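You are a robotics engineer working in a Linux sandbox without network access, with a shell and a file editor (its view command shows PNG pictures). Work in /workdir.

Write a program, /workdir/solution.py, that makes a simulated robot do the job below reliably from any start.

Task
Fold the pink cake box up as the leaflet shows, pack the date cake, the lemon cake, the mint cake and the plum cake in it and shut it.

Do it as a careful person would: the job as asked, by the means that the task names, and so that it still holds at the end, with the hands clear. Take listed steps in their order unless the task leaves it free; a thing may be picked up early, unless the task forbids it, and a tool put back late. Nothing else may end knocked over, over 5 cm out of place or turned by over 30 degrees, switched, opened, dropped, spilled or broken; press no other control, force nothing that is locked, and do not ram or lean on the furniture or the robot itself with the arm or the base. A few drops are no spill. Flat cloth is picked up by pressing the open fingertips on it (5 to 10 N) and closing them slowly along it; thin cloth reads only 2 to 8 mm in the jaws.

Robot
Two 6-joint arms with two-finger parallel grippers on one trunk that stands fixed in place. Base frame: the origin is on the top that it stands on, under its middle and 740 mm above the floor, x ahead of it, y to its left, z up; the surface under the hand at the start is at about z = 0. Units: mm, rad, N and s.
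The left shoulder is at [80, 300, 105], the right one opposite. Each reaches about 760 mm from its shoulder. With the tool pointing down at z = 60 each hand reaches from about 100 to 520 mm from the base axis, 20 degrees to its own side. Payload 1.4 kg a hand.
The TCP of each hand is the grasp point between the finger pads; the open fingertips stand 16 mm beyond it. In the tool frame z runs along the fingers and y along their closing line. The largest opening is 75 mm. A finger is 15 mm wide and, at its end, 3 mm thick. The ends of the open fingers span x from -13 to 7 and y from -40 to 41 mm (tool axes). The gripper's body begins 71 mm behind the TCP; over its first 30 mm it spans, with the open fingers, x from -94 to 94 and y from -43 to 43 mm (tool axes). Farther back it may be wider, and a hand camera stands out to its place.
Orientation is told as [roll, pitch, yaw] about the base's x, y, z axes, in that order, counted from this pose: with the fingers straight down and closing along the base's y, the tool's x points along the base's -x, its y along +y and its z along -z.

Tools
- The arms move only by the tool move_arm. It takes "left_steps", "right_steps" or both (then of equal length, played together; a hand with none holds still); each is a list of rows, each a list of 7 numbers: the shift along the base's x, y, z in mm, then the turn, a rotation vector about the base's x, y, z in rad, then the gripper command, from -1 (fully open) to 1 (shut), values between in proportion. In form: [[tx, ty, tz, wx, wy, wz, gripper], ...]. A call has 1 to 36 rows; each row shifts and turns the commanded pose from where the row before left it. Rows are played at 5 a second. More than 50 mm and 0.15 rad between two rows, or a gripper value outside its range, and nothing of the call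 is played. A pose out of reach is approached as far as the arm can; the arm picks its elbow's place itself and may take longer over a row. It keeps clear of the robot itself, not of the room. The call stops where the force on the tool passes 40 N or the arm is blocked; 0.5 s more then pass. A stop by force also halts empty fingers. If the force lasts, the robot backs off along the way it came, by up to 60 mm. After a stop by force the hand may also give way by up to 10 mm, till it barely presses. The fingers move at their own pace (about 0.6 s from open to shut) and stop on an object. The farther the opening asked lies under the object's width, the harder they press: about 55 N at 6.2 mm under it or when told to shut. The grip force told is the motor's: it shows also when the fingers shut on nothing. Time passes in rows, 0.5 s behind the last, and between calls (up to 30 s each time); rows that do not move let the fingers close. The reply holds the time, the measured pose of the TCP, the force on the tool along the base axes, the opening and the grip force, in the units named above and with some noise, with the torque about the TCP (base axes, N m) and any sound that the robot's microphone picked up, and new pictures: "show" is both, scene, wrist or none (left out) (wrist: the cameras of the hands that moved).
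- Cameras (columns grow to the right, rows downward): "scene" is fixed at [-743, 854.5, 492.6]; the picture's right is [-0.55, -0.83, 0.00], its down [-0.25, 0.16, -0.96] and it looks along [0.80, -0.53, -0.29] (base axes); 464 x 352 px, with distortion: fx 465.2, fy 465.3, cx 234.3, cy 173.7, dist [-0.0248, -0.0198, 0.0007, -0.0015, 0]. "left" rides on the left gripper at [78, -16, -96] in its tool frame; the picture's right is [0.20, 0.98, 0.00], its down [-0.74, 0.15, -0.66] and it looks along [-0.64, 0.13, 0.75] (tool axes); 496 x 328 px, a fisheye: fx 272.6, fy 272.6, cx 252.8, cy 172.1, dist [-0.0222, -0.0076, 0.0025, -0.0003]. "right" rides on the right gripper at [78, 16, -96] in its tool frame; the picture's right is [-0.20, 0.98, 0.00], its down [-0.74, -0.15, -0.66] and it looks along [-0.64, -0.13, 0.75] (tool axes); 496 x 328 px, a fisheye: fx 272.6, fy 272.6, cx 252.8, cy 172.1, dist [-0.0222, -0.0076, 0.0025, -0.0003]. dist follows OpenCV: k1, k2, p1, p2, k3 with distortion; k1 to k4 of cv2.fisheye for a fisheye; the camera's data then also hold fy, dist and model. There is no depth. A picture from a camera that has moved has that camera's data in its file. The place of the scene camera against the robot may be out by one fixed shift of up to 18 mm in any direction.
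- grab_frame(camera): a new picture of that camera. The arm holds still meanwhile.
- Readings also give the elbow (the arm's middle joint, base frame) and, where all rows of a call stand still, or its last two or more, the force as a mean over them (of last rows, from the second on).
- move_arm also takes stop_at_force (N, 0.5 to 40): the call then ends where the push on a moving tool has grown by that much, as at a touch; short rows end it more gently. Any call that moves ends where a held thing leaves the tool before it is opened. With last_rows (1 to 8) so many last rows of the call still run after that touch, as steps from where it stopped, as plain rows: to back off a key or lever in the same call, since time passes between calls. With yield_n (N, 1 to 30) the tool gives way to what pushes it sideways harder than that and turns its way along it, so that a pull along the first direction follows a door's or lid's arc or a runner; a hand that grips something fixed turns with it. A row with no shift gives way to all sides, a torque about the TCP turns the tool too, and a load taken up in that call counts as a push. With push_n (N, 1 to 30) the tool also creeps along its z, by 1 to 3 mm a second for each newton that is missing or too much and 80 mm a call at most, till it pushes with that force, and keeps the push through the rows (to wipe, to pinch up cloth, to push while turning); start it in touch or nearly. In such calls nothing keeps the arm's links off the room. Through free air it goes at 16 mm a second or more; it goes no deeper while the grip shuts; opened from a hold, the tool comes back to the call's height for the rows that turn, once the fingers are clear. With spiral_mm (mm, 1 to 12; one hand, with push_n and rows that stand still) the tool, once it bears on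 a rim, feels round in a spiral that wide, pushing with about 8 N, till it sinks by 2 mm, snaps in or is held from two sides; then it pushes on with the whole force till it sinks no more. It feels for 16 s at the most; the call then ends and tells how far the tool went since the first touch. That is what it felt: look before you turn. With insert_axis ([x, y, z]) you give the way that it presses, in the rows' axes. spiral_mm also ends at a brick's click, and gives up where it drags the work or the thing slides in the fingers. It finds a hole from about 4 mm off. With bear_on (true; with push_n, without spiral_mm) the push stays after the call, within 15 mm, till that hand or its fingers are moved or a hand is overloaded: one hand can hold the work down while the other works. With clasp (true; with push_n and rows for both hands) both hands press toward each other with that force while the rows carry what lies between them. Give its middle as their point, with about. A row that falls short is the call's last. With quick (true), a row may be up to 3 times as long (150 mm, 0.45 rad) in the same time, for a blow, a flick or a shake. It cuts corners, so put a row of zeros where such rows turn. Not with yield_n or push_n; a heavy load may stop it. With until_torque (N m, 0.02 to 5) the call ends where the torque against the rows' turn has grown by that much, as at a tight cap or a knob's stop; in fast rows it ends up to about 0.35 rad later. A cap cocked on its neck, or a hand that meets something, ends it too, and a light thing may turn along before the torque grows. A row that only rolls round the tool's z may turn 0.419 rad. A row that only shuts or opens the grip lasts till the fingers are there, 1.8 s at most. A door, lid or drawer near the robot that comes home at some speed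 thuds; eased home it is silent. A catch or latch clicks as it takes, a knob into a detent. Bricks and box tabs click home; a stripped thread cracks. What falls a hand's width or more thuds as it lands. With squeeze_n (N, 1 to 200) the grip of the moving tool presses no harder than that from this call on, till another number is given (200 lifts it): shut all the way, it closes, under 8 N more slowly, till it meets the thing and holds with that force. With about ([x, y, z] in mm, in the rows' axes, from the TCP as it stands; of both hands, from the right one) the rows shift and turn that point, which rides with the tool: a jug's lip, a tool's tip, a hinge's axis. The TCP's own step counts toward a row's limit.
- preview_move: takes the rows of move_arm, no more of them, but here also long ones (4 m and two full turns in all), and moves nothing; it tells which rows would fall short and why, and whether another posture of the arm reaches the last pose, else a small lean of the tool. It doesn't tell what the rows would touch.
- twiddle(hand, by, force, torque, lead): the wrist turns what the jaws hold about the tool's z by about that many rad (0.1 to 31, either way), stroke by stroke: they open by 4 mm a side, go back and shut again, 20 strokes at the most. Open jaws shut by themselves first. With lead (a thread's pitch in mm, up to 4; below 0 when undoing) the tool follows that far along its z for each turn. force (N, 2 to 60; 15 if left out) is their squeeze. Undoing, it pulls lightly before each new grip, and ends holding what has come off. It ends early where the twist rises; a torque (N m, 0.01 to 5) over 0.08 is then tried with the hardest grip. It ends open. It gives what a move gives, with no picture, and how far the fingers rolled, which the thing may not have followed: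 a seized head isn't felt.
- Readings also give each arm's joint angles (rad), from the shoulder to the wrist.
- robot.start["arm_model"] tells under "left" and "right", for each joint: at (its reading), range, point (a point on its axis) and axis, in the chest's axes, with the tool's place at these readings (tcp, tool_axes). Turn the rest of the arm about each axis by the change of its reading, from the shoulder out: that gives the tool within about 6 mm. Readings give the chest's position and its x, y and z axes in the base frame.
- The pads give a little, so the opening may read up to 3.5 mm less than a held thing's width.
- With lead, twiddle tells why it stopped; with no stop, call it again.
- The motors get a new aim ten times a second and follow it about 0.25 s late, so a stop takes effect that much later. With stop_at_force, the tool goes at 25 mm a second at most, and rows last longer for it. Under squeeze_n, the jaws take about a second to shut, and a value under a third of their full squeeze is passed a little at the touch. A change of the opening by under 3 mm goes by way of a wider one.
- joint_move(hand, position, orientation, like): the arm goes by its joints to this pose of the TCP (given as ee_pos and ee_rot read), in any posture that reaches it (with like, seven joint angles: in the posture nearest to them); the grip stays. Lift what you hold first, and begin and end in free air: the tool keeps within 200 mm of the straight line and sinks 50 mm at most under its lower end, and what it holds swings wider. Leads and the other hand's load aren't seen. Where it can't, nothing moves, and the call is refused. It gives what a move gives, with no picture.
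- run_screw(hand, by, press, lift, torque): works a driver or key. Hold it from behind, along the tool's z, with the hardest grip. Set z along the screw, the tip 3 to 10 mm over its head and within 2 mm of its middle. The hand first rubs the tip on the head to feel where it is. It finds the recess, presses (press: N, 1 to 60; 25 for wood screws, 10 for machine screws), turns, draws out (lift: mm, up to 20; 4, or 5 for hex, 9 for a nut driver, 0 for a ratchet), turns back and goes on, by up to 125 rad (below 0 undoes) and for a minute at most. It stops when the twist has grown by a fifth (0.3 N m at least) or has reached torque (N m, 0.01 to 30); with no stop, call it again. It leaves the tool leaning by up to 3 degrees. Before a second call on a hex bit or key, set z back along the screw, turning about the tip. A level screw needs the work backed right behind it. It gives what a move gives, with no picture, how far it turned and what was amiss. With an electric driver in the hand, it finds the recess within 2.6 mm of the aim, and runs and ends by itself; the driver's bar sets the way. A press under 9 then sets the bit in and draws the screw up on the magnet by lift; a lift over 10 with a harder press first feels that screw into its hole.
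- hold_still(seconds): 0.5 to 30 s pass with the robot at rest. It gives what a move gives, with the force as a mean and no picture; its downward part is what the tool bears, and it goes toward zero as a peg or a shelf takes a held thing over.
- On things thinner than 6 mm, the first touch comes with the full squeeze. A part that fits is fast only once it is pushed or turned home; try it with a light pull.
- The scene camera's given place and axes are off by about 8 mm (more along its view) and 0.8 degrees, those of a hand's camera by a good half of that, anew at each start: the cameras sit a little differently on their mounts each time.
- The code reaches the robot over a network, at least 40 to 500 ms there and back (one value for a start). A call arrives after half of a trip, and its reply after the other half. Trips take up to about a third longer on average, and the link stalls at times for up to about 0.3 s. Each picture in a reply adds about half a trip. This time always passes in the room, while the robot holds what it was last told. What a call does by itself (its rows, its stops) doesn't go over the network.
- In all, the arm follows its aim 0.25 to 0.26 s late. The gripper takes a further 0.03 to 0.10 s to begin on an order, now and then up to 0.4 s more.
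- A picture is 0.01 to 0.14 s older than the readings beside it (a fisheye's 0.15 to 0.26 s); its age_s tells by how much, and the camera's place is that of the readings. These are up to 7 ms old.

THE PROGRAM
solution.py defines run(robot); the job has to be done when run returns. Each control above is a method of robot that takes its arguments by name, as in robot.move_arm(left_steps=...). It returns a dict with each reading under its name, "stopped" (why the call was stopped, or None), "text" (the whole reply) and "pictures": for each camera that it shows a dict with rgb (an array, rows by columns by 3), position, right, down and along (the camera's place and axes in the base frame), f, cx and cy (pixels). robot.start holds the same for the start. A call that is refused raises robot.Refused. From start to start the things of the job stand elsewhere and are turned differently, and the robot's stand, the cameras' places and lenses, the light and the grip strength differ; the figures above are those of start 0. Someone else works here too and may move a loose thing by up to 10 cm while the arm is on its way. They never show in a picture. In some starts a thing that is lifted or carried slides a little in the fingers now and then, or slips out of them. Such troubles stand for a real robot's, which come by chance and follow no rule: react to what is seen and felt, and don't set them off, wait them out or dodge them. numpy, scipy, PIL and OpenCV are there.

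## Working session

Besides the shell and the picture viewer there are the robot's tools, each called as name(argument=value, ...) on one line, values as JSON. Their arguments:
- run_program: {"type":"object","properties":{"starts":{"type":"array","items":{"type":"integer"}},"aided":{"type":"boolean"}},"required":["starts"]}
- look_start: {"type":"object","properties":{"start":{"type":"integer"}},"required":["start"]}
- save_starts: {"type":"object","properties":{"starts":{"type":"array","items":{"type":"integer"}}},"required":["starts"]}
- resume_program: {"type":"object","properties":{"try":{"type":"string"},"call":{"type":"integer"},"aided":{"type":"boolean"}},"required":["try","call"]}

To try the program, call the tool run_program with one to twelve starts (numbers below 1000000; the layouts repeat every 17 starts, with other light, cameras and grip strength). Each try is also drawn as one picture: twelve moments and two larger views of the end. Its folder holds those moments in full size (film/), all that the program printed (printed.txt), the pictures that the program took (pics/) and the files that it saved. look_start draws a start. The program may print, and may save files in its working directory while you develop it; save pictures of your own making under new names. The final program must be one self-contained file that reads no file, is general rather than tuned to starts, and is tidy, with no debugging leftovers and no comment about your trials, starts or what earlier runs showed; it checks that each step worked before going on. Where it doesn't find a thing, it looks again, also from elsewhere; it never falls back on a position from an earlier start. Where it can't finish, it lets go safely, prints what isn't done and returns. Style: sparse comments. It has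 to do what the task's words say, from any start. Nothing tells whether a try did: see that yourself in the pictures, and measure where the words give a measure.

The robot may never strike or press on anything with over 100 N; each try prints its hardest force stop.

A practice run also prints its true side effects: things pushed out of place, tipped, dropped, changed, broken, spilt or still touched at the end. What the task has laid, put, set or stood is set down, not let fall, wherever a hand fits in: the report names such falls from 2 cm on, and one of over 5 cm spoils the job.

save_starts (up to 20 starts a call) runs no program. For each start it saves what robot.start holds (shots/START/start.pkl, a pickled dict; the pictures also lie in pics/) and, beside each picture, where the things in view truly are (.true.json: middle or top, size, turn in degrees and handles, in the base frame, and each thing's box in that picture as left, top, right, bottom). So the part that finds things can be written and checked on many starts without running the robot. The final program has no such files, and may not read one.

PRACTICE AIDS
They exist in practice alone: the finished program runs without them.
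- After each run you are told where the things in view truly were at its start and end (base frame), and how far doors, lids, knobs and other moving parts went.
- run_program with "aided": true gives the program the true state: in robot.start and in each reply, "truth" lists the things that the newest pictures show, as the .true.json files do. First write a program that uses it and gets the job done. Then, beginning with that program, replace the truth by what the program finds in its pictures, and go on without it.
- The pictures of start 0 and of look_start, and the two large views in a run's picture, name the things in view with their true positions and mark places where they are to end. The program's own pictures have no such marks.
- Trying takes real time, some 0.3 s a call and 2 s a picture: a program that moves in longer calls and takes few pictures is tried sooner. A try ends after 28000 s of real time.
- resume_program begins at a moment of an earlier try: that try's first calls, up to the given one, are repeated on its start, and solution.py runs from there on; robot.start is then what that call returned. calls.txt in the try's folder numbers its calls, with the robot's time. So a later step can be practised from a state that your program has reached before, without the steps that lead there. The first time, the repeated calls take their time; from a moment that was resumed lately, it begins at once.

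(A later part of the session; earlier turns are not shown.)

```bash
cd /workdir && cat src/job.py src/dev.py src/t1.py src/t2.py
```

```text
# crease: the angle that it must keep, how far it is bent for that at first and at most
BENDS = {'side+': (76, 133, 138), 'side-': (76, 133, 138), 'wing+': (88, 153, 166), 'wing-': (88, 153, 166), 'tuck': (66, 126, 136)}
TRAY = 'front', 'top', 'inner', 'side+', 'side-', 'fear+', 'fear-'


class Job(Survey):
    """Each step does one piece of its work and looks at the result; it returns True once nothing is left to do."""

    def __init__(self, robot):
        super().__init__(robot)
        self.tops, self.packed, self.rounds, self.raised = {name: top for name, (_, top, _) in BENDS.items()}, {}, 0, False
        ears = 'fear+', 'fear-', 'bear+', 'bear-'
        self.steps = [(what, step, name) for what, step, names in (
            ('folding the sides up', Job.fold_flap, ('side+', 'side-')), ('folding the ears in', Job.fold_ear, ears),
            ('rolling the front wall in', Job.fold_front, ('front',)), ("folding the lid's wings and flap up", Job.fold_flap, ('wing+', 'wing-', 'tuck')),
            ('raising the back wall', Job.fold_back, ('back',)), ('packing the cakes', Job.pack, (1, 2, 3, 4)),
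            ('shutting the lid', Job.shut, ('lid',))) for name in names]

    def work(self):
        while self.steps:
            self.achieve(*self.steps[0][1:])
            del self.steps[0]

    def achieve(self, step, name):
        trouble, self.setbacks = None, 0
        for self.rounds in range(10):
            try:
                if trouble:
                    self.recover(name)
                    trouble = None
                if step(self, name):
                    return
                self.setbacks += self.rounds > 0
            except Trouble as error:
                trouble, self.setbacks = error, self.setbacks + 1
        raise trouble or Trouble('the card does not stay as it is folded')

    def withdraw(self):
        """Lets go of everything and lifts both hands clear."""
        for arm in sorted(self.arms.values(), key=lambda arm: arm is self.holding):
            arm.laden = False
            self.retreat(arm, 0 if arm.opening < 1 else min(arm.opening + 25, WIDE))
        self.holding = None
        for arm in self.arms.values():
            with suppress(Trouble):
                self.park(arm)

    def recover(self, name):
        self.withdraw()
        names = [name] if name in PANELS and name not in self.belief.fixed else []
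        self.after(self.arms[nearer_side(self.B[:3, 3])], 15, **{name: (self.angles[name], 25) for name in names})

    def after(self, arm, shift=4, **expected):
        """Looks at what a piece of work has done; expected: crease -> (angle, doubt)."""
        self.belief.suspect()
        self.belief.stir(shift, creases=2)
        for name, (angle, doubt) in expected.items():
            self.belief.expect(name, angle, doubt)
        return self.see(arm, *[name for name in expected if expected[name][1] > 8])

    def nudge(self, arm, H, down, against):
        """Brings a pad against a flat panel's edge; returns the crease's frame as the finger has felt it."""
        self.approach(arm, down.placed(H))
        arm.follow(down.placed(H))
        H = pose(np.clip(arm.miss[2], -8, 8) * Z) @ H
        arm.follow(against.placed(H))
        return pose(np.clip(arm.miss, -8, 8)) @ H

    def pry(self, name):
        w, middle, _ = FLAPS[name]
        arm, (R, push) = self.begin(pry_task(name, self.angles))
        start = self.B
        for _ in range(3):
            H = self.nudge(arm, self.B @ crease(name, middle), *nudge_way(w, R, push))
            arm.follow(pry_way(w, R, push).placed(H))
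            self.after(arm, **{name: (20, 20)}, **({'top': (8, 10)} if name == 'front' else {}))
            if self.gapes(name) or norm(apply(inv(start) @ self.B, 150 * CORNERS) - 150 * CORNERS).max() > 25:
                break

    def gapes(self, name):
        if name == 'front':
            return front_edge(*self.front_state())[2] > 28 or self.front_state()[1] > 60
        return FLAPS[name][0] * np.sin(min(self.angles[name], 90) * DEG) > 17

    def sweep(self, name, top):
        w, middle, _ = FLAPS[name]
        arm, R = self.begin(sweep_task(name, self.angles, top))
        H = self.B @ crease(name, middle)
        (stages, back), extra = sweep_way(w, R, self.angles[name], top), 0
        for stage in stages:
            arm.follow(stage.placed(H, extra))
            extra = extra + arm.settle()
        self.robot.hold_still(seconds=6)
        arm.follow(back.placed(H))
        ears = {ear: (self.angles[ear] - 3, 8) for ear in PANELS if PANELS[ear][0] == name}
        self.after(arm, **{name: (0.6 * top, 20)}, **ears)

    def fold_flap(self, name):
        least, _, most = BENDS[name]
        if self.angles[name] >= least - self.setbacks:
            return True
        if not self.gapes(name):
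            self.pry(name)
        if self.gapes(name):
            self.sweep(name, self.tops[name])
            if self.angles[name] > least - 25:
                self.tops[name] = min(self.tops[name] + np.clip((least + 4 - self.angles[name]) / 0.6, 0, 18), most)

    def fold_ear(self, name):
        side = PANELS[name][0]
        if self.angles[name] > (80 if name[0] == 'f' else 87) - self.setbacks:
            return True
        arm, style = self.begin(ear_task(name, self.angles))
        there, back = ear_way(name, *style)
        self.insist(arm, there.placed(self.B), squeeze_n=28)
        self.robot.hold_still(seconds=5)
        self.insist(arm, back.placed(self.B))
        self.after(arm, 10, **{name: (0.58 * style[2], 20), side: (self.angles[side], 6)})

    def front_state(self):
        return self.angles['front'], self.angles['top'] + self.angles['inner']

    def fold_front(self, name):
        front, bend = self.front_state()
        if front > 75 and bend > 150:
            if sum(arm.clicks for arm in self.arms.values()) < 2:
                arm, R = self.begin(seat_task(self.angles))
                arm.follow(seat_way(R).placed(self.B @ crease(name)))
            for part in TRAY:
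                self.belief.expect(part, 90, 0.5)
            return True
        if not self.gapes(name):
            self.pry(name)
        if self.gapes(name):
            self.roll_front()

    def roll_front(self):
        front, bend = self.front_state()
        broken = front > 9 and bend > 15

        def whole(*style):
            first = [roll_way(*style, front, bend)] if broken else [crimp_way(*style, front, bend), roll_way(*style, 35, 38)]
            return joined(*first, fork_way(*style), seat_way(lean(0, *style)))

        arm, style = self.begin(front_task(whole, self.angles))
        if not broken:
            self.insist(arm, crimp_way(*style, front, bend).placed(self.B @ crease('front')), squeeze_n=28)
            self.after(arm, front=(35, 12), top=(38, 15))
            if min(self.front_state()) <= 15:
                return
            self.approach(arm, roll_way(*style, *self.front_state()).placed(self.B @ crease('front')))
        H = self.B @ crease('front')
        arm.follow(roll_way(*style, *self.front_state()).placed(H), squeeze_n=200)
        self.robot.hold_still(seconds=30)
        close, stroke, leave = pinch_way(*style)
        for opening in 38, 52:
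            self.insist(arm, fork_way(*style, opening)[:3].placed(H))
            if arm.tip()[2] < 40:
                break
        self.insist(arm, fork_way(*style)[3:].placed(H))
        if arm.tip()[2] > 27:
            raise Trouble('the jaws sit on the front wall')
        self.insist(arm, close.placed(H))
        for _ in range(3):
            if arm.opening > 10.5:
                self.insist(arm, joined(fork_way(*style)[-1:], close).placed(H))
        self.insist(arm, stroke.placed(H), squeeze_n=6)
        self.insist(arm, leave.placed(H))
        self.insist(arm, seat_way(lean(0, *style), 6).placed(H), squeeze_n=200)
        self.belief.suspect(front=50, top=50, inner=55)
        self.after(arm, front=(90, 20), top=(90, 8), inner=(90, 20))

    def fold_back(self, name):
        total = self.angles[name] + self.angles['lid']
        if self.raised and total > 42:
            return True
        if total < 17:
            for wing in 'wing+', 'wing-':
                if self.angles[wing] < 83 and not self.rounds:
                    self.sweep(wing, self.tops[wing])
            arm, style = self.begin(tilt_task(self.angles))
            (there, back), expected = tilt_way(*style), dict(back=(25, 12), lid=(0, 3))
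        else:
            arm, style = self.begin(raise_task(self.angles))
            (there, back), expected, self.raised = raise_way(style, self.angles), dict(back=(45, 12), lid=(12, 8)), True
        self.insist(arm, there.placed(self.B), squeeze_n=200)
        self.robot.hold_still(seconds=7)
        self.insist(arm, back.placed(self.B))
        self.after(arm, 10, **expected)

    @property
    def cakes(self):
        return {name: self.B @ self.packed[name] if name in self.packed else self.room.cakes[name] for name in FLAVOURS}

    def spot_cakes(self, arm, sought):
        """Notes where the cakes in a new picture lie; returns the sought one's pose as seen, or None."""
        def search(name, reach):
            C, (share,) = locate(name, [sight], self.belief, seeds(self.cakes[name][:3, 3], reach, 10, (0, 45)), (6, 6, 3, 0.3))
            return share + 0.17 * (name == sought and reach == 30), turned_like(C, self.cakes[name])

        sight, found = self.snap(arm), {}
        self.belief.stir(2)
        self.belief.update(sight)
        camera = forward(arm.side, sight.q + self.belief.offsets(arm.side))[0] @ arm.seat
        for name, last in self.cakes.items():
            due = name not in self.packed and sight.shows(sight.view.project(apply(last, 30 * CORNERS), camera), 200).all()
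            share, C = search(name, 30)
            if share < (0.55 if name == sought else 0.35 if due else -1):
                share, C = max((share, C), search(name, 350 if name == sought else 130), key=lambda find: find[0])
            if share > 0.35:
                found[name] = C
                self.note_cake(name, C, C[:3, 3] + CAKE * Z - camera[:3, 3])
        return found.get(sought)

    def note_cake(self, name, C, ray=-Z):
        inside = np.abs(apply(inv(self.B), C[:3, 3])[:2]).max() < 66
        support = CARD if inside else BOARD[2] * (self.room.from_board(C[:3, 3] * (1, 1, 0)) < 0)
        lies = C[2, 3] < support + 14
        C = pose((support - C[2, 3]) * lies * (ray / ray[2] if inside else Z)) @ C
        for table in self.packed, self.room.cakes:
            table.pop(name, None)
        if inside and lies:
            self.packed[name] = inv(self.B) @ C
        else:
            self.room.cakes[name] = C

    def find_cake(self, name):
        """Looks for a cake where it was last, then elsewhere."""
        last, box, board = (T[:3, 3] for T in (self.cakes[name], self.B, self.room.board))
        for target in last, (box + last) / 2, box, board, *(last + 90 * ring(4)):
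            arm = self.arms[nearer_side(target)]
            with suppress(Trouble):
                self.look_at(arm, target + CAKE * Z)
            if self.spot_cakes(arm, name) is not None:
                return
        raise Trouble(f'the {name} cake is not to be seen')

    def pack(self, count):
        astray = [name for name, C in self.packed.items() if under_flaps(C) > 2 * self.setbacks]
        if len(self.packed) >= count and not astray:
            return True
        self.let_go()
        name = min(astray or self.room.cakes, key=lambda name: min(norm(self.cakes[name][:3, 3] - foot) for foot in FOOT.values()))
        if self.rounds == 0 and count == 1 or self.setbacks > 1 and not astray:
            self.find_cake(name)
            with suppress(Stuck):
                self.arrange(pack_task(self.room, self.angles))
        for _ in range(6):
            others = [T for other, T in self.cakes.items() if other != name]
            plan = plan_packing(self.room, self.cakes[name], others)
            if plan:
                return self.carry(name, *plan)
            plan = plan_shove(self.room, self.cakes[name], others)
            shift = self.reach_for(self.arms[plan.side], name, plan.way)
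            if shift is not None:
                self.arms[plan.side].follow(plan.way.placed(pose(apply(shift, plan.B[:3, 3]) - plan.B[:3, 3])))
                self.find_cake(name)

    def reach_for(self, arm, name, way):
        """Goes to where a way begins and looks; returns how the cake lies against the plan, or None if that is too far off."""
        planned = self.cakes[name]
        self.clear_for(arm.side, way)
        self.approach(arm, way)
        C = self.spot_cakes(arm, name)
        if C is None:
            self.find_cake(name)
        elif norm(apply(C, CAKE * CORNERS) - apply(planned, CAKE * CORNERS)).max() < 30:
            C[2, 3] = planned[2, 3] + np.clip(0.7 * (C[2, 3] - planned[2, 3]), -6, 6)
            return C @ inv(planned)

    def carry(self, name, side, place, pick, drop):
        arm, grasp, B = self.arms[side], inv(pick) @ self.cakes[name], self.B
        above = [Way(T[:3, :3], 62 if name in self.packed else WIDE).to(apply(T, TIP) + LIFT) for T in (pick, drop)]
        shift = self.reach_for(arm, name, joined(*above))
        if shift is None:
            return
        pick = shift @ pick
        tip = apply(pick, TIP)
        arm.follow(above[0][:].to(tip + 35 * Z, R=pick[:3, :3]).to(tip, speed=8).to(opening=52).to(shut=True).to().to().to().to()[1:], squeeze_n=20)
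        if not 46 < arm.opening < 57:
            raise Trouble(f'the {name} cake was missed')
        arm.laden = True
        try:
            arm.follow(Way(pick[:3, :3]).to(tip + LIFT, speed=12))
            self.approach(arm, above[1])
            sight, held = self.snap(arm), arm.T @ grasp
            self.belief.stir(3)
            self.belief.update(sight)
            seen, (share,) = locate(name, [sight], self.belief, seeds(held[:3, 3], 8, 8, [heading(held) / DEG]), (4, 4, 4, 0.05))
            slid = np.clip(seen[:3, 3] - (arm.T @ grasp)[:3, 3], -15, 15) * (share > 0.15)
            place, drop = (self.B @ inv(B) @ T for T in (place, drop))
            self.set_down(arm, pose(-slid) @ drop)
            self.note_cake(name, place)
        except Trouble:
            if arm.opening > 40 and arm.laden:
                self.approach(arm, above[0])
                self.set_down(arm, pick)
            arm.laden = False
            self.retreat(arm, WIDE, 80)
        self.find_cake(name)

    def set_down(self, arm, T):
        tip = apply(T, TIP)
        way = Way(T[:3, :3], 52).to(tip + 25 * Z, speed=12).to(tip, -3 * Z, speed=6).to()
        arm.follow(way)
        arm.laden = False
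        arm.follow(way[-1:].to(opening=59).to().to().to(tip + LIFT, speed=12)[1:])

    def shut(self, name):
        total = self.angles['back'] + self.angles[name]
        if total > 175 - self.setbacks:
            return True
        plan = self.arrange(shut_task(self.angles))
        arm, style, R = self.arms[plan.side], plan.way.style, (inv(plan.B) @ plan.hold)[:3, :3]
        self.clear_for(arm.side, plan.way.placed(self.B))
        waiting = guide_way(R, 72, self.angles['tuck']).placed(self.B @ pose(10 * X))
        self.clear_for(arm.other.side, waiting)
        self.approach(arm.other, waiting)
        self.approach(arm, plan.way.placed(self.B))
        if self.see(arm):
            self.approach(arm, plan.way.placed(self.B))
        B, lag = self.B, 0
        arm.follow(reach_behind(style, self.angles, max(total, 160)).placed(B))
        if total < 167:
            self.after(arm.other, back=(89, 2), lid=(70, 6))
            lag = 160 - self.angles['back'] - self.angles[name]
            if lag > 18:
                raise Trouble('the lid sticks')
            arm.follow(push_way(style, 0, 160, 162 + lag, 0.8).placed(B))
            self.after(arm.other, lid=(72, 3))
            guide = guide_way(R, self.angles[name], self.angles['tuck']).placed(self.B)
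            self.approach(arm.other, guide)
            arm.other.follow(guide)
            arm.follow(push_way(style, 0, 162 + lag, 172 + lag, 4).placed(B))
            arm.other.follow(guide[1::-1])
        way = push_way(style, 0, 172 + lag, 180 + lag, 5)
        arm.follow(way.placed(B))
        self.robot.hold_still(seconds=12)
        arm.follow(way[-1:].to().to(way.last['p'] + 70 * Z).placed(B))
        self.withdraw()
        self.robot.hold_still(seconds=15)
        self.belief.suspect(back=55, lid=55)
        self.look_at(arm, apply(self.B, vec(40, 0, 48)))
        self.after(arm, 8, back=(88, 8), lid=(90, 20))

import pickle, glob, os, traceback
np.set_printoptions(precision=1, suppress=True, linewidth=170)
PARTS = {'right side': 'side+', 'left side': 'side-', 'right front ear': 'fear+', 'left front ear': 'fear-', 'right back ear': 'bear+', 'left back ear': 'bear-', 'front wall': 'front', 'wall top': 'top', 'inner wall': 'inner', 'back wall': 'back', 'lid': 'lid', 'right lid wing': 'wing+', 'left lid wing': 'wing-', 'lid flap': 'tuck'}

def xyh(B): return '(%.0f,%.0f,%.0f)' % (B[0, 3], B[1, 3], heading(B) / DEG)

class Spy:
    """wraps the robot: logs calls, keeps the truth"""
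    def __init__(s, robot):
        s.robot = robot; s.start = robot.start
        if s.start.get('time', 1) > 0: s.start = dict(s.start if 'left_ee_pos' in s.start else robot.hold_still(seconds=0.5), pictures=pickle.load(open('/workdir/shots/1/start.pkl', 'rb'))['pictures'], truth=[])
        s.extra = int('left_ee_pos' not in robot.start); s.Refused = robot.Refused
        s.quiet = False; s.n = 0; s.log = []; s.known = {}; s.things = {}; s.B = None; s.marks = {}
        s.see(s.start)
    def __getattr__(s, name):
        def call(**kw):
            r = getattr(s.robot, name)(**kw); s.n += 1
            s.log.append(dict(r, n=s.n, call=name, kw=kw))
            extra = [l for l in r['text'].split('\n') if not l.startswith(('right_', 'left_', 'chest', 'time', 'left joints', 'right joints', 'stops so far')) and 'picture' not in l.lower() and not l.startswith(('truth', 'truly'))]
            if extra and name != 'grab_frame': print('   #%d' % s.n, *[e.replace('; the commanded pose is now the measured one', '')[:200] for e in extra][:3])
            if r.get('pictures'): s.see(r)
            return r
        return call
    def see(s, r):
        o = []; s.fresh = set()
        for t in r.get('truth', []):
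            s.things[t['name']] = t
            if t['name'] == 'pink cake box':
                B = flat(*t['centre'][:2], (t['yaw'] - 90) * DEG)
                if s.B is None or xyh(B) != xyh(s.B) or t.get('tilt'): o.insert(0, f"box {xyh(B)}" + (f" tilt {t['tilt']}" if t.get('tilt') else ''))
                s.B = B
            elif 'now' in t:
                k = PARTS.get(t['name'][14:], t['name'])
                if abs(t['now'] - s.known.get(k, 0)) > 0.9: o.append(f"{k}:{t['now']:.0f}")
                s.known[k] = t['now']; s.fresh.add(k)
        if o and not s.quiet: print('   #%d truth' % s.n, ', '.join(o))

class Dev(Job):
    def __init__(s, robot):
        s.spy = Spy(robot)
        Job.__init__(s, s.spy)
        s.L, s.R = s.arms['left'], s.arms['right']
        globals()['D'] = s
    known = property(lambda s: s.spy.known)
    def peek(s, *cams):
        for c in cams: s.spy.grab_frame(camera=getattr(c, 'side', c))
    def snap(s, arm):
        s.spy.quiet = True; sight = Job.snap(s, arm); s.spy.quiet = False
        sight.entry = s.spy.log[-1]
        sight.entry['keep'] = dict(tag='', side=arm.side, q=sight.q, seat=arm.seat, mount=arm.mount, range=sight.range, view=sight.view.__dict__, offsets=s.belief.offsets(arm.side), things=dict(s.spy.things), known=dict(s.known), B=s.spy.B)
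        return sight
    names = (); limit = 2000
    def see(s, arm, *names):
        s.names = names
        try: return Job.see(s, arm, *names)
        finally: s.names = ()
    def report(s, sight, share):
        b = s.belief; a = s.angles; names = s.names; T = s.spy.B
        if T is None: return print('   #%d see %s %.2f h%.1f' % (s.spy.n, sight.side[0], share, b.haze(sight, names)), xyh(s.B), *['%s %.0f~%.0f' % (k, a[k], b.doubt(k)) for k in names])
        D = inv(T) @ s.B
        print('   #%d see %s %.2f h%.1f' % (s.spy.n, sight.side[0], share, b.haze(sight, names)), xyh(T), 'd(%.0f,%.0f,%.1f)' % (*D[:2, 3], heading(D) / DEG),
              *['%s %.0f(%+.0f~%.0f)' % (k, s.known.get(k, 0), a[k] - s.known.get(k, 0), b.doubt(k)) + '?' * (k not in s.spy.fresh) for k in NAMES[1:] if k in names or k in s.spy.fresh and abs(a[k] - s.known[k]) > 7])
    def arrange(s, task):
        t = time.process_time(); plan = Job.arrange(s, task); s.note('  plan ' + traceback.extract_stack()[-3].name + ' %.0fs' % (time.process_time() - t), plan); return plan
    def achieve(s, step, name):
        def logged(s, name):
            s.mark(s.spy.n)
            if s.L.reply['time'] > s.limit or s.rounds > 6: raise RuntimeError('dev limit')
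            try: done = step(s, name)
            except Trouble as e: print('  TROUBLE #%d' % s.spy.n, str(e)[:90], [f.name for f in traceback.extract_tb(e.__traceback__)][1:]); raise
            print('DONE' if done else ' again', step.__name__, name, '#%d' % s.spy.n, 't%.0f cpu%.0f' % (s.L.reply['time'], time.process_time()), {k: round(v) for k, v in (s.known or s.angles).items() if abs(v) > 1.5 and not (k in TRAY and abs(v - 90) < 4)} if done else ''); return done
        Job.achieve(s, logged, name)
    def recover(s, name):
        try: Job.recover(s, name)
        except Trouble as e: print('  TROUBLE in recover #%d' % s.spy.n, str(e)[:90]); raise
    def note_cake(s, name, C, *a):
        t = s.spy.things.get(name + ' cake'); Job.note_cake(s, name, C, *a)
        print('   #%d cake' % s.spy.n, name, xyh(C), 'z%.0f' % C[2, 3], 'in' + xyh(s.packed[name]) if name in s.packed else '', *(['true', vec(*t['centre']) - 11 * Z, t['yaw'], t.get('tilt') or ''] if t else []))
    def carry(s, name, side, place, pick, drop):
        print('  carry', name, side, xyh(inv(s.B) @ place), 'tilt %.0f' % (np.arccos(-pick[2, 2]) / DEG)); Job.carry(s, name, side, place, pick, drop)
    def reach_for(s, arm, name, way):
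        if way.style: print('  shove', name, 'r%.0f' % norm((s.cakes[name][:3, 3] - FOOT[arm.side])[:2]), way.style)
        return Job.reach_for(s, arm, name, way)
    def note(s, tag, plan):
        print(tag, xyh(plan.B), plan.side, *['z%s x%s' % (v[:3, 2], v[:3, 0]) if isinstance(v, np.ndarray) and v.ndim == 2 else '%.0f' % v if isinstance(v, float) else v for v in (plan.way.style if isinstance(plan.way.style, tuple) else [plan.way.style])], round(plan.score), '' if plan.hold is None else 'hold %s' % apply(inv(plan.B) @ plan.hold, TIP)[:2].round())
    def mark(s, tag):
        own = {k: v for k, v in s.__dict__.items() if k not in ('robot', 'spy', 'arms', 'L', 'R', 'holding', 'belief', 'steps')}
        s.spy.marks[tag] = pickle.dumps(dict(n=s.spy.n, known=dict(s.known), things=dict(s.spy.things), B=s.spy.B, holding=s.holding and s.holding.side, belief=s.belief.__dict__, own=dict(own, room={k: v for k, v in s.room.__dict__.items() if k != 'belief'}), left=len(s.steps),
                                arms={h: {k: v for k, v in a.__dict__.items() if k not in ('robot', 'other', 'belief', 'view', 'rest')} for h, a in s.arms.items()}))
    def resume(s, run, tag):
        m = pickle.loads(pickle.load(open(f'/workdir/runs/{run}/marks.pkl', 'rb'))[tag])
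        s.spy.n, s.spy.known, s.spy.things, s.spy.B = m['n'] + s.spy.extra, m['known'], m['things'], m['B']
        s.belief.__dict__.update(m['belief']); s.steps = s.steps[-m['left']:]
        for h, a in s.arms.items(): a.__dict__.update(m['arms'][h])
        s.__dict__.update(m['own']); s.room = Room.__new__(Room); s.room.__dict__.update(m['own']['room'], belief=s.belief); s.holding = m['holding'] and s.arms[m['holding']]
    def rep(s, arm, H, tag=''):
        w = arm.at; p = apply(inv(H), arm.tip(w['finger']))
        print('   #%d' % s.spy.n, tag, 'tip', p, 'err', p - apply(inv(H), w['p']), 'F', (H[:3, :3].T @ arm.force).round(), 'o', arm.opening, 'g', arm.reply[arm.side + '_grip_force'])
    def stepwise(s, arm, way, H, cuts=None, cams=None):
        cuts = range(1, len(way.points)) if cuts is None else cuts
        for i, j in zip([0, *cuts], [*cuts, None]):
            s.insist(arm, way[i:j].placed(H))
            s.rep(arm, H); s.peek(*(cams or [arm]))

_update, _stir = Belief.update, Belief.stir
def _logged_update(b, sight):
    prior = pickle.dumps(b.__dict__); share = _update(b, sight)
    if b is D.belief and hasattr(sight, 'entry'):
        sight.entry['keep'].update(prior=prior, post=pickle.dumps(b.__dict__), share=share, names=D.names); D.report(sight, share)
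    return share
def _logged_stir(b, shift, B=None, creases=0.0):
    if B is not None and shift: print('  slide', xyh(b.box(b.x)[0]), '->', xyh(B))
    _stir(b, shift, B, creases)
Belief.update, Belief.stir = _logged_update, _logged_stir

def run(robot):
    d = Dev(robot)
    try: main(d)
    except Exception: print('END', traceback.format_exc()[-700:])
    finally:
        pickle.dump(d.spy.log, open('log.pkl', 'wb')); pickle.dump(d.spy.marks, open('marks.pkl', 'wb')); print(' ' * 3000)

def main(d):
    d.survey()
    print('survey', xyh(d.room.leaflet), xyh(d.room.board), [(t['centre'][:2], t['yaw']) for k, t in d.spy.things.items() if k in ('cake box leaflet', 'cake board')])
    d.work()
    print('END all done')

def main(d):
    d.survey(); d.limit = 520
    far = min(norm(d.room.board[:3, 3] - foot) for foot in FOOT.values()) > 610 or d.room.board[1, 3] < 0
    if far:
        for k in 1, 2, 3, 4: d.achieve(Job.pack, k)
    else:
        EDGE_TURNS[:] = [(R, c - 15 * (k % 5 == 2)) for k, (R, c) in enumerate(EDGE_TURNS)]
        d.achieve(Job.fold_front, 'front')
    print('END ok')
```

```bash
cd /workdir && cat src/plan.py src/cakes.py
```

```text
class Task:
    """A piece of work on the box: ways for the working hand to choose from, and spots where the other may hold it down."""

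    def __init__(self, ways, states, spots=None, press=(0, 0, -12), spot_costs=0.0):
        self.ways, self.states, self.spots, self.press, self.spot_costs = ways, states, spots, vec(*press), spot_costs
        self.holds, self.sides, self.keep_free = None, SIGN, []
        self.points = np.unique(np.vstack([rim_points(angles) for angles in states]), axis=0)

    def room_at(self, room, B):
        p = apply(B, self.points[self.points[:, 2] > 20])
        return np.min([room.for_box(B, self.points), *(norm(p - ball[:3]).min(-1) - ball[3] for ball in self.keep_free)], 0)


def ease(room, side, T, openings, forces, at_cakes=False):
    """How well (mm) an arm gets through rows of poses while it exerts the forces; its spheres, as they stand and as commanded."""
    q, reach = inverse(side, T)
    margin, P = 200 * reach.min(-1), np.zeros(T.shape[:-2] + (2, len(RADII), 3))
    ok = margin > 0
    if ok.any():
        q, T = q[ok], T[ok]
        tips = T[..., :3, 3] + T[..., :3, :3] @ TIP
        J = jacobian(side, q, tips)[..., :3]
        bend = dot(J, np.broadcast_to(forces, ok.shape + tips.shape[1:])[ok][..., None, :]) / STIFFNESS
        real, commanded = spheres(side, q, openings), spheres(side, q + (1 + UNREAD_GIVE) * bend - room.belief.offsets(side), openings)
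        P[ok] = np.stack([real, commanded], -3)
        spare = np.minimum(q + bend - Q_LO, Q_HI - q - bend).min(-1)
        margin[ok] = np.min([200 * reach[ok], 200 * spare + 15, 300 * (0.44 - np.hypot(bend[..., 1:4].sum(-1), bend[..., 4])),
                             3 * (98 - norm((J * bend[..., None]).sum(-2))), *room.gaps(real, True)[:-1 if at_cakes else None],
                             (from_body(commanded[..., :-10, :]) - RADII[:-10]).min(-1) - 3,
                             np.where(tips[..., 2] < 10, 25 - room.beyond(tips, room.table), np.inf)], (0, -1))
    return margin, P


def way_ease(room, side, B, way, at_cakes=False):
    keys = way.keys()
    forces = np.array([w['force'] for w in keys.points])
    return ease(room, side, B[..., None, :, :] @ keys.poses(), keys.openings(), forces @ np.swapaxes(B[..., :3, :3], -1, -2), at_cakes)


def pointing(side, p, tilt, sway=0, roll=0):
    """Tool poses with the fingertip at points p, tilted away from the arm's foot and swayed sideways (degrees)."""
    out = p - FOOT[side]
    R = rot(-tilt * DEG * Y) @ rot(sway * DEG * X) @ rot(roll * DEG * Z) @ DOWN
    T = flat(p[..., 0], p[..., 1], np.arctan2(out[..., 1], out[..., 0])) @ pose(-R @ TIP, R)
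    T[..., 2, 3] += p[..., 2]
    return T


HOLDS = [(tilt, sway, roll) for tilt in (14, 27, 38, 0, -12) for sway in (0, 20, -20) for roll in (0, 80, -80)]
ENOUGH = 25.0


def best_hold(room, side, B, task, other):
    """The best pose in which an arm holds the box down beside the other arm's spheres."""
    T = np.concatenate([pointing(side, apply(B, task.spots), *hold) for hold in HOLDS]) if task.holds is None else B @ task.holds
    above = pose(60 * Z) @ T
    margin, P = ease(room, side, np.stack([T, above], 1), 0, vec(B[:3, :3] @ task.press, 0 * Z))
    ok = margin > 0
    if not ok.any():
        return margin.max(), None
    T, P, lifted, margin = T[ok], P[ok, 0], P[ok, 1, 0], margin[ok]
    margin = np.min([margin, between_arms(P[:, None], other).min((-1, -2)), between_arms(lifted, other[0, 0])], 0)
    local = apply(inv(B), P[:, 0])
    if task.holds is not None:
        return margin.max(), T[margin.argmax()]
    for angles in task.states:
        margin = np.minimum(margin, (from_panels(local, angles, raised_panels(angles)) - RADII).min(-1) + 8)
    awkward = np.concatenate([np.full(len(task.spots), ((tilt - 10) / 10) ** 2 + abs(sway) / 7 + abs(roll) / 50) + task.spot_costs
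                              for tilt, sway, roll in HOLDS])[ok]
    best = np.argmax(np.minimum(margin, ENOUGH) - awkward)
    return margin[best], T[best]


def options(room, B, task):
    """For each place of the box, the scores of all (side, way) pairs."""
    clear = task.room_at(room, B) + 8
    scores = np.full((len(B), 2, len(task.ways)), -np.inf)
    for i, side in enumerate(SIGN):
        limit = clear
        if task.spots is not None:
            far = norm((apply(B, task.spots) - FOOT[OTHER[side]])[..., :2])
            limit = np.minimum(clear, np.minimum(610 - far, far - 140).max(-1))
        ok = (limit > 0) & (side in task.sides)
        for k, way in enumerate(task.ways):
            scores[ok, i, k] = np.minimum(np.minimum(way_ease(room, side, B[ok], way)[0], limit[ok]), ENOUGH) - way.cost
    return scores


class Plan:
    def __init__(self, score=-np.inf, B=None, side=None, way=None, hold=None):
        self.score, self.B, self.side, self.way, self.hold = score, B, side, way, hold


def plan_at(room, B, task, scores=None, floor=-10.0, tries=8):
    scores = options(room, B[None], task)[0] if scores is None else scores
    best = Plan()
    for index in np.argsort(-scores, None)[:tries]:
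        score, side, way = scores.flat[index], list(SIGN)[index // len(task.ways)], task.ways[index % len(task.ways)]
        if score <= max(best.score, floor, -way.cost):
            continue
        hold = None
        if task.spots is not None:
            margin, hold = best_hold(room, OTHER[side], B, task, way_ease(room, side, B[None], way)[1][0])
            score = min(score, margin - way.cost) if margin > 0 else -np.inf
        if score > best.score:
            best = Plan(score, B, side, way, hold)
    return best


def places_near(B, rng, turning, n=6000):
    """Other places for the box, the nearest first, and the effort to get there."""
    shift = rng.normal(size=(n, 3)) * (1, 1, 0.006 * turning) * rng.uniform(15, 130, (n, 1))
    effort = norm(shift[:, :2]) + 200 * np.abs(shift[:, 2])
    shift, pivot = shift[np.argsort(effort)], pose(-80 * X)
    return B @ pivot @ flat(*shift.T) @ inv(pivot), np.sort(effort)


def plan_elsewhere(room, B, task, rng, angles):
    places, effort = places_near(B, rng, max(angles['side+'], angles['side-']) > 55)
    ok = task.room_at(room, places) > 0
    places, toll = places[ok], effort[ok] / 25
    best, worth = Plan(), -np.inf
    for i in range(0, len(places), 120):
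        if worth > ENOUGH - 3 - toll[i] - i / 40:
            break
        scores = options(room, places[i:i + 120], task)
        hopes = scores.max((1, 2)) - toll[i:i + 120]
        for k in np.argsort(-hopes)[:5]:
            if hopes[k] > worth and plan_slide(room, B, places[i + k], angles).way:
                plan = plan_at(room, places[i + k], task, scores[k], worth + toll[i + k], 3)
                if plan.score - toll[i + k] > worth:
                    best, worth = plan, plan.score - toll[i + k]
    return best


def slide_path(B0, B1, spot):
    a, b, turn = apply(B0, spot), apply(B1, spot), wrap(heading(B1) - heading(B0))
    s = np.linspace(0, 1, int(norm(b - a) / 25 + abs(turn) / 0.12) + 2)
    return flat(*(a + s[:, None] * (b - a)).T[:2], heading(B0) + s * turn) @ pose(-spot * (1, 1, 0))


DRAG = 10.0


def drag_holds(B, side, angles):
    """Tool poses in the box's frame from which it can be slid: jaws on a raised side, or else fingertips on a flat panel."""
    grips = [pose(crease(name, along)[:3, 3] + (33 if angles['back'] > 15 else 27) * Z, crease(name)[:3, :3] @ lean(t, flip, pitch)) @ pose(-TIP)
             for name in ('side+', 'side-') if angles[name] > 55
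             for along, (t, pitch), flip in product((0, -35, 35), ((4, 0), (4, -20), (4, 20), (4, -38)), (0, 1))]
    if grips:
        return np.array(grips), True
    spots = apply(B, [(x, y, CARD) for x in (40, 0, -40, -180, -216, -255) for y in (0, 35, -35)])
    return inv(B) @ np.concatenate([pointing(side, spots, tilt) for tilt in (14, 27, 0)]), False


def plan_slide(room, B0, B1, angles):
    """An arm and its way to slide the box from one place to another."""
    path, best, wide = slide_path(B0, B1, -40 * X), Plan(), 34 if angles['back'] > 15 else 50
    clear = room.for_box(path, rim_points(angles))
    if clear.min() < min(clear[0], 4) - 2:
        return best
    for side in SIGN:
        local, gripped = drag_holds(path[len(path) // 2], side, angles)
        T = np.concatenate([path @ local[:, None], pose(60 * Z) @ path[[0, -1]] @ local[:, None]], 1)
        margin, P = ease(room, side, T, wide, -DRAG * Z * (not gripped))
        others = [name for name in raised_panels(angles) if not (gripped and ('side' in name or 'ear' in name and angles[name] < 20))]
        margin = np.minimum(margin, (from_panels(apply(inv(B0), P[:, 0, 0]), angles, others) - RADII).min(-1) + 4)
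        scores = np.minimum(margin, ENOUGH) - 10 * (1 + local[:, 2, 2])
        k = scores.argmax()
        if margin[k] > 3 and scores[k] > best.score:
            tips = T[k, :-2, :3, 3] + T[k, :-2, :3, :3] @ TIP
            way = Way(T[k, 0, :3, :3], wide).to(tips[0] + 60 * Z).to(tips[0] + 15 * Z)
            if gripped:
                way.to(tips[0], speed=10).to(opening=12).to(opening=3, shut=True).to().to()
                for tip, R in zip(tips, T[k, :, :3, :3]):
                    way.to(tip + 2 * Z, R=R, speed=12)
                way.to(tips[-1]).to().to(opening=wide, shut=False).to()
            else:
                pull = 0.6 * DRAG * unit(tips[-1] - tips[0])
                way.to(tips[0], -DRAG * Z, speed=6)
                for tip, R in zip(tips[1:], T[k, 1:, :3, :3]):
                    way.to(tip, pull - DRAG * Z, R=R, speed=12)
                way.to(force=pull - DRAG * Z).to(force=-DRAG * Z).to()
            best = Plan(scores[k], B1, side, way.to(tips[-1] + 60 * Z, speed=30))
    return best


def find_route(gaps, start, goal, rng):
    """Postures that lead from start to goal in straight joint moves, as clear of things as can be."""
    def judge(routes):
        s = np.linspace(0, 1, 11)[:, None]
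        q = routes[:, :-1, None] + s * (routes[:, 1:, None] - routes[:, :-1, None])
        q = q.reshape(len(routes), -1, 6)
        away = [norm((q - end) * JOINT_SWEEP)[..., None] for end in (start, goal)]
        need = np.minimum(np.minimum(ends[0] + 0.12 * away[0], ends[1] + 0.12 * away[1]) - 3, ENOUGH)
        return np.maximum(need - gaps(q), 0).max((1, 2)), norm(np.diff(routes, axis=1) * JOINT_SWEEP).sum(-1)

    ends = gaps(np.array([start, goal]))
    best = np.linspace(start, goal, 5)
    lack = judge(best[None])[0][0]
    if lack <= 0:
        return best[[0, -1]], 0
    for spread in 0.25, 0.6, 0.9, 0.4, 0.25, 0.15, 0.08, 0.05:
        noise = rng.normal(size=(70, 5, 6)) * rng.uniform(0, 1, (70, 5, 1)) + rng.normal(size=(70, 1, 6))
        noise[0] = noise[:, 0] = noise[:, -1] = 0
        routes = best + noise * spread * rng.uniform(0.2, 1, (70, 1, 1)) * (0.5, 0.8, 0.8, 0.8, 0.4, 0.5)
        routes[:, 1:-1] = np.clip(routes[:, 1:-1], ROUTE_LO, ROUTE_HI)
        lacks, lengths = judge(routes)
        k = np.argmin(60 * lacks + lengths)
        best, lack = routes[k], lacks[k]
    return best, lack


JOINT_SWEEP = vec(350, 350, 350, 220, 160, 70)
ROUTE_LO, ROUTE_HI = vec(-2.4, -0.9, 0.55, -0.6, 0.6, -2.0), vec(2.4, 1.6, 2.9, 1.5, 2.55, 2.0)


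SLOTS = np.array([pose((sx * (32 + dx) - 3, sy * (32 + dy), CARD)) for sx, sy, dx, dy in product((1, -1), (1, -1), (0, 6), (0, 6))])
TILTS = vec(0, 12, 22, 30, 36, 41, 46, 50)
GRASPS = np.array([[flat(0, 0, k * np.pi / 2) @ pose((np.interp(tilt, (0, 36, 50), (0, 5, 0)), 0, np.interp(tilt, (0, 36, 50), (7, 10, 13))), rot(-tilt * DEG * Y) @ DOWN) @ pose(-TIP)
                    for k in range(4)] for tilt in TILTS])
LIFT = 66 * Z


def nearer_side(p):
    return min(SIGN, key=lambda side: norm(p - FOOT[side]))


def turned_like(C, model):
    """The one of a cake's four like poses that is turned most like the model."""
    return C @ flat(0, 0, np.round((heading(model) - heading(C)) / (np.pi / 2)) * np.pi / 2)


def under_flaps(C):
    """How far a packed cake reaches to where the lid's wings and flap come down."""
    x, y, _ = apply(C, 22 * CORNERS).T
    return max(x.max() - 64, np.abs(y).max() - 65)


def best_grasps(room, side, places, others):
    """For each place of a cake and each tilt: how easy the best grasp is, and the tool's pose in it."""
    B, angles = room.belief.box(room.belief.x)
    T = places[:, None, None] @ GRASPS
    margin, P = ease(room, side, np.stack([T, pose(LIFT) @ T], -3), 56, 0 * Z, True)
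    ok = margin > 0
    P = P[ok][..., 0, :, :]
    gaps = np.min([from_panels(apply(inv(B), P), angles, raised_panels(angles)), from_cakes(P, others), room.from_board(P)], 0) - RADII
    gaps[..., :FINGERS] += 14
    margin[ok] = np.minimum(np.minimum(margin[ok], gaps.min((-1, -2))), ENOUGH)
    return margin.max(-1), np.take_along_axis(T, margin.argmax(-1)[..., None, None, None], 2)[:, :, 0]


def free_spots(room, side, others):
    """Places on the table where an arm can set a cake down for a new grasp."""
    B, angles = room.belief.box(room.belief.x)
    spots = np.array([flat(*FOOT[side][:2], az) @ pose(r * X) for r in range(280, 601, 25) for az in np.arange(-1.6, 1.6, 25 / r)])
    p = spots[:, :3, 3]
    gaps = [from_panels(apply(inv(B), p), angles, PANELS) - 10, from_cakes(p, others), room.from_board(p), from_body(p),
            from_leaflet(p, room.leaflet), 25 - room.beyond(p, room.table)]
    return spots[np.min(gaps, 0) > 50]


def plan_carry(room, side, C, places, others, worth):
    """Score, arm, place and the two tool poses with which a cake is best carried to one of the places."""
    if not len(places):
        return -np.inf,
    (here, picks), (there, drops) = (best_grasps(room, side, spots, others) for spots in (C[None], places))
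    margin = np.minimum(here, there)
    scores = np.where(margin > 2, np.minimum(margin, 18) - TILTS / 10 + worth[:, None], -np.inf)
    k, tilt = np.unravel_index(scores.argmax(), scores.shape)
    return scores[k, tilt], side, places[k], picks[0, tilt], drops[k, tilt]


def plan_packing(room, C, others):
    """How a cake gets into the box, or else to a place from where it can; None if it cannot be picked up."""
    slots = room.belief.box(room.belief.x)[0] @ SLOTS
    gap = from_cakes(slots[:, :3, 3], others) - CAKE[0]
    slots, worth = slots[gap > 2], (2 * np.minimum(gap, 9) - np.abs(SLOTS[:, :2, 3] + (3, 0)).sum(-1) + 66)[gap > 2]
    plans = [plan_carry(room, side, C, slots, others, worth) for side in SIGN]
    if max(plan[0] for plan in plans) < 4 and len(slots):
        ends = {side: best_grasps(room, side, slots, others)[0].max(0) for side in SIGN}
        for side in SIGN:
            spots = free_spots(room, side, [C, *others])
            onward = np.max([np.minimum(best_grasps(room, taker, spots, others)[0], ends[taker]).max(-1) for taker in SIGN], 0)
            worth = np.minimum(onward, 20) - 30 - norm(spots[:, :3, 3] - C[:3, 3]) / 100
            plans.append(plan_carry(room, side, C, spots[onward > 6], others, worth[onward > 6]))
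    score, *plan = max(plans, key=lambda plan: plan[0])
    return plan if score > -np.inf else None


def pack_task(room, angles):
    """The box has to lie where an arm reaches all its corners, and not in the way to the cakes."""
    side = nearer_side(room.board[:3, 3])
    ways = []
    for tilt, grasps in zip(TILTS[:3], GRASPS):
        for grasp in grasps:
            way = Way(grasp[:3, :3], 60)
            for slot, lift in product(SLOTS[::4], (0, LIFT)):
                way.to(apply(slot @ grasp, TIP) + lift)
            ways.append(way.offered(tilt))
    task = Task(clear_ways(ways, angles, set(PANELS) - set(carried('lid'))), [angles])
    task.sides = side,
    for C in room.cakes.values():
        q, reach = inverse(side, np.array([pointing(side, apply(C, 10 * Z), tilt) for tilt in range(10, 75, 4)]))
        task.keep_free += list(np.c_[spheres(side, q[np.argmax(reach > 0.08)], WIDE), RADII + 15][FINGERS:])
    return task


def shove_way(C, R, depth, slant, length):
    """The straight flank of the shut fingers squares a cake and sweeps it along; returns the way and the cake's track."""
    flank, ahead = R[:, 0], unit(R[:, 2] * (1, 1, 0))
    along = np.cos(slant * DEG) * flank - np.sin(slant * DEG) * ahead
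    face = max(ring(4) @ C[:3, :3].T, key=lambda normal: normal @ along)
    rolled = -22 * np.sign(face @ ahead) * (1 - face @ flank + abs(face @ ahead))
    tip = apply(C, 11 * Z) + (depth + max(rolled, 0)) * ahead
    first, last = tip - (10 + 22 * np.abs(flank @ C[:3, :2]).sum()) * flank - 9 * along, tip - 31 * flank + length * along
    way = Way(R).to(first + 38 * Z - 8 * ahead).to(first, speed=8).to(last, speed=5).to(last - 8 * flank).to(last - 8 * flank + 38 * Z, speed=20)
    return way.offered(None, 99 * (face @ along < 0.85 or length < 2.3 * abs(rolled))), C[:3, 3] + np.linspace(0.25, 1, 4)[:, None] * (length * along + rolled * ahead)


def remoteness(side, p, turn):
    """A cake's distance from an arm; one that is turned against the arm counts as farther."""
    out = p - FOOT[side]
    return max(norm(out[:2]) + 8 * wrap(4 * (turn - np.arctan2(out[1], out[0]))) ** 2, 630)


def plan_shove(room, C, others):
    """An arm and its way to bring a cake nearer that lies too far off to be grasped."""
    side, (B, angles) = nearer_side(C[:3, 3]), room.belief.box(room.belief.x)
    out, offers, best = C[:3, 3] - FOOT[side], [], Plan(-40)
    for roll, hook, tilt, depth, slant, length in product((90, -90), (-8, 0, 8, 16), (50, 58, 63, 67), (26, 16), (18, 6, -8), (30, 52, 75, 95)):
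        turn = np.arctan2(out[1], out[0]) - np.sign(roll) * hook * DEG
        way, track = shove_way(C, rot(turn * Z) @ rot(-tilt * DEG * Y) @ rot(roll * DEG * Z) @ DOWN, depth, slant, length)
        gain, inset = remoteness(side, C[:3, 3], heading(C)) - remoteness(side, track[-1], turn), BOARD[0] - np.abs(apply(inv(room.board), track)[:, :2]).max(-1)
        safety = min(inset[-1] - 8 if C[2, 3] > 5 else -inset.max() - 26, np.min(from_cakes(track, others)) - 8, 20)
        if gain > 8 and safety > 0:
            offers.append((gain + 2 * safety - length / 10 - tilt / 3 + depth - way.cost - 40, way.offered((roll, hook, tilt, depth, slant, length))))
    for worth, way in sorted(offers, key=lambda offer: -offer[0]):
        if worth + 10 > best.score:
            (margin,), P = way_ease(room, side, np.eye(4)[None], way, True)
            P = P[0, :, 0]
            gaps = np.min([from_panels(apply(inv(B), P), angles, raised_panels(angles)), from_cakes(P, others) + 3, room.from_board(P) + 3], 0) - RADII
            margin = min(margin, gaps.min(), 10)
            if margin > 0 and worth + margin > best.score:
                best = Plan(worth + margin, C, side, way)
    if not best.way:
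        raise Trouble('a cake lies out of reach')
    return best
```

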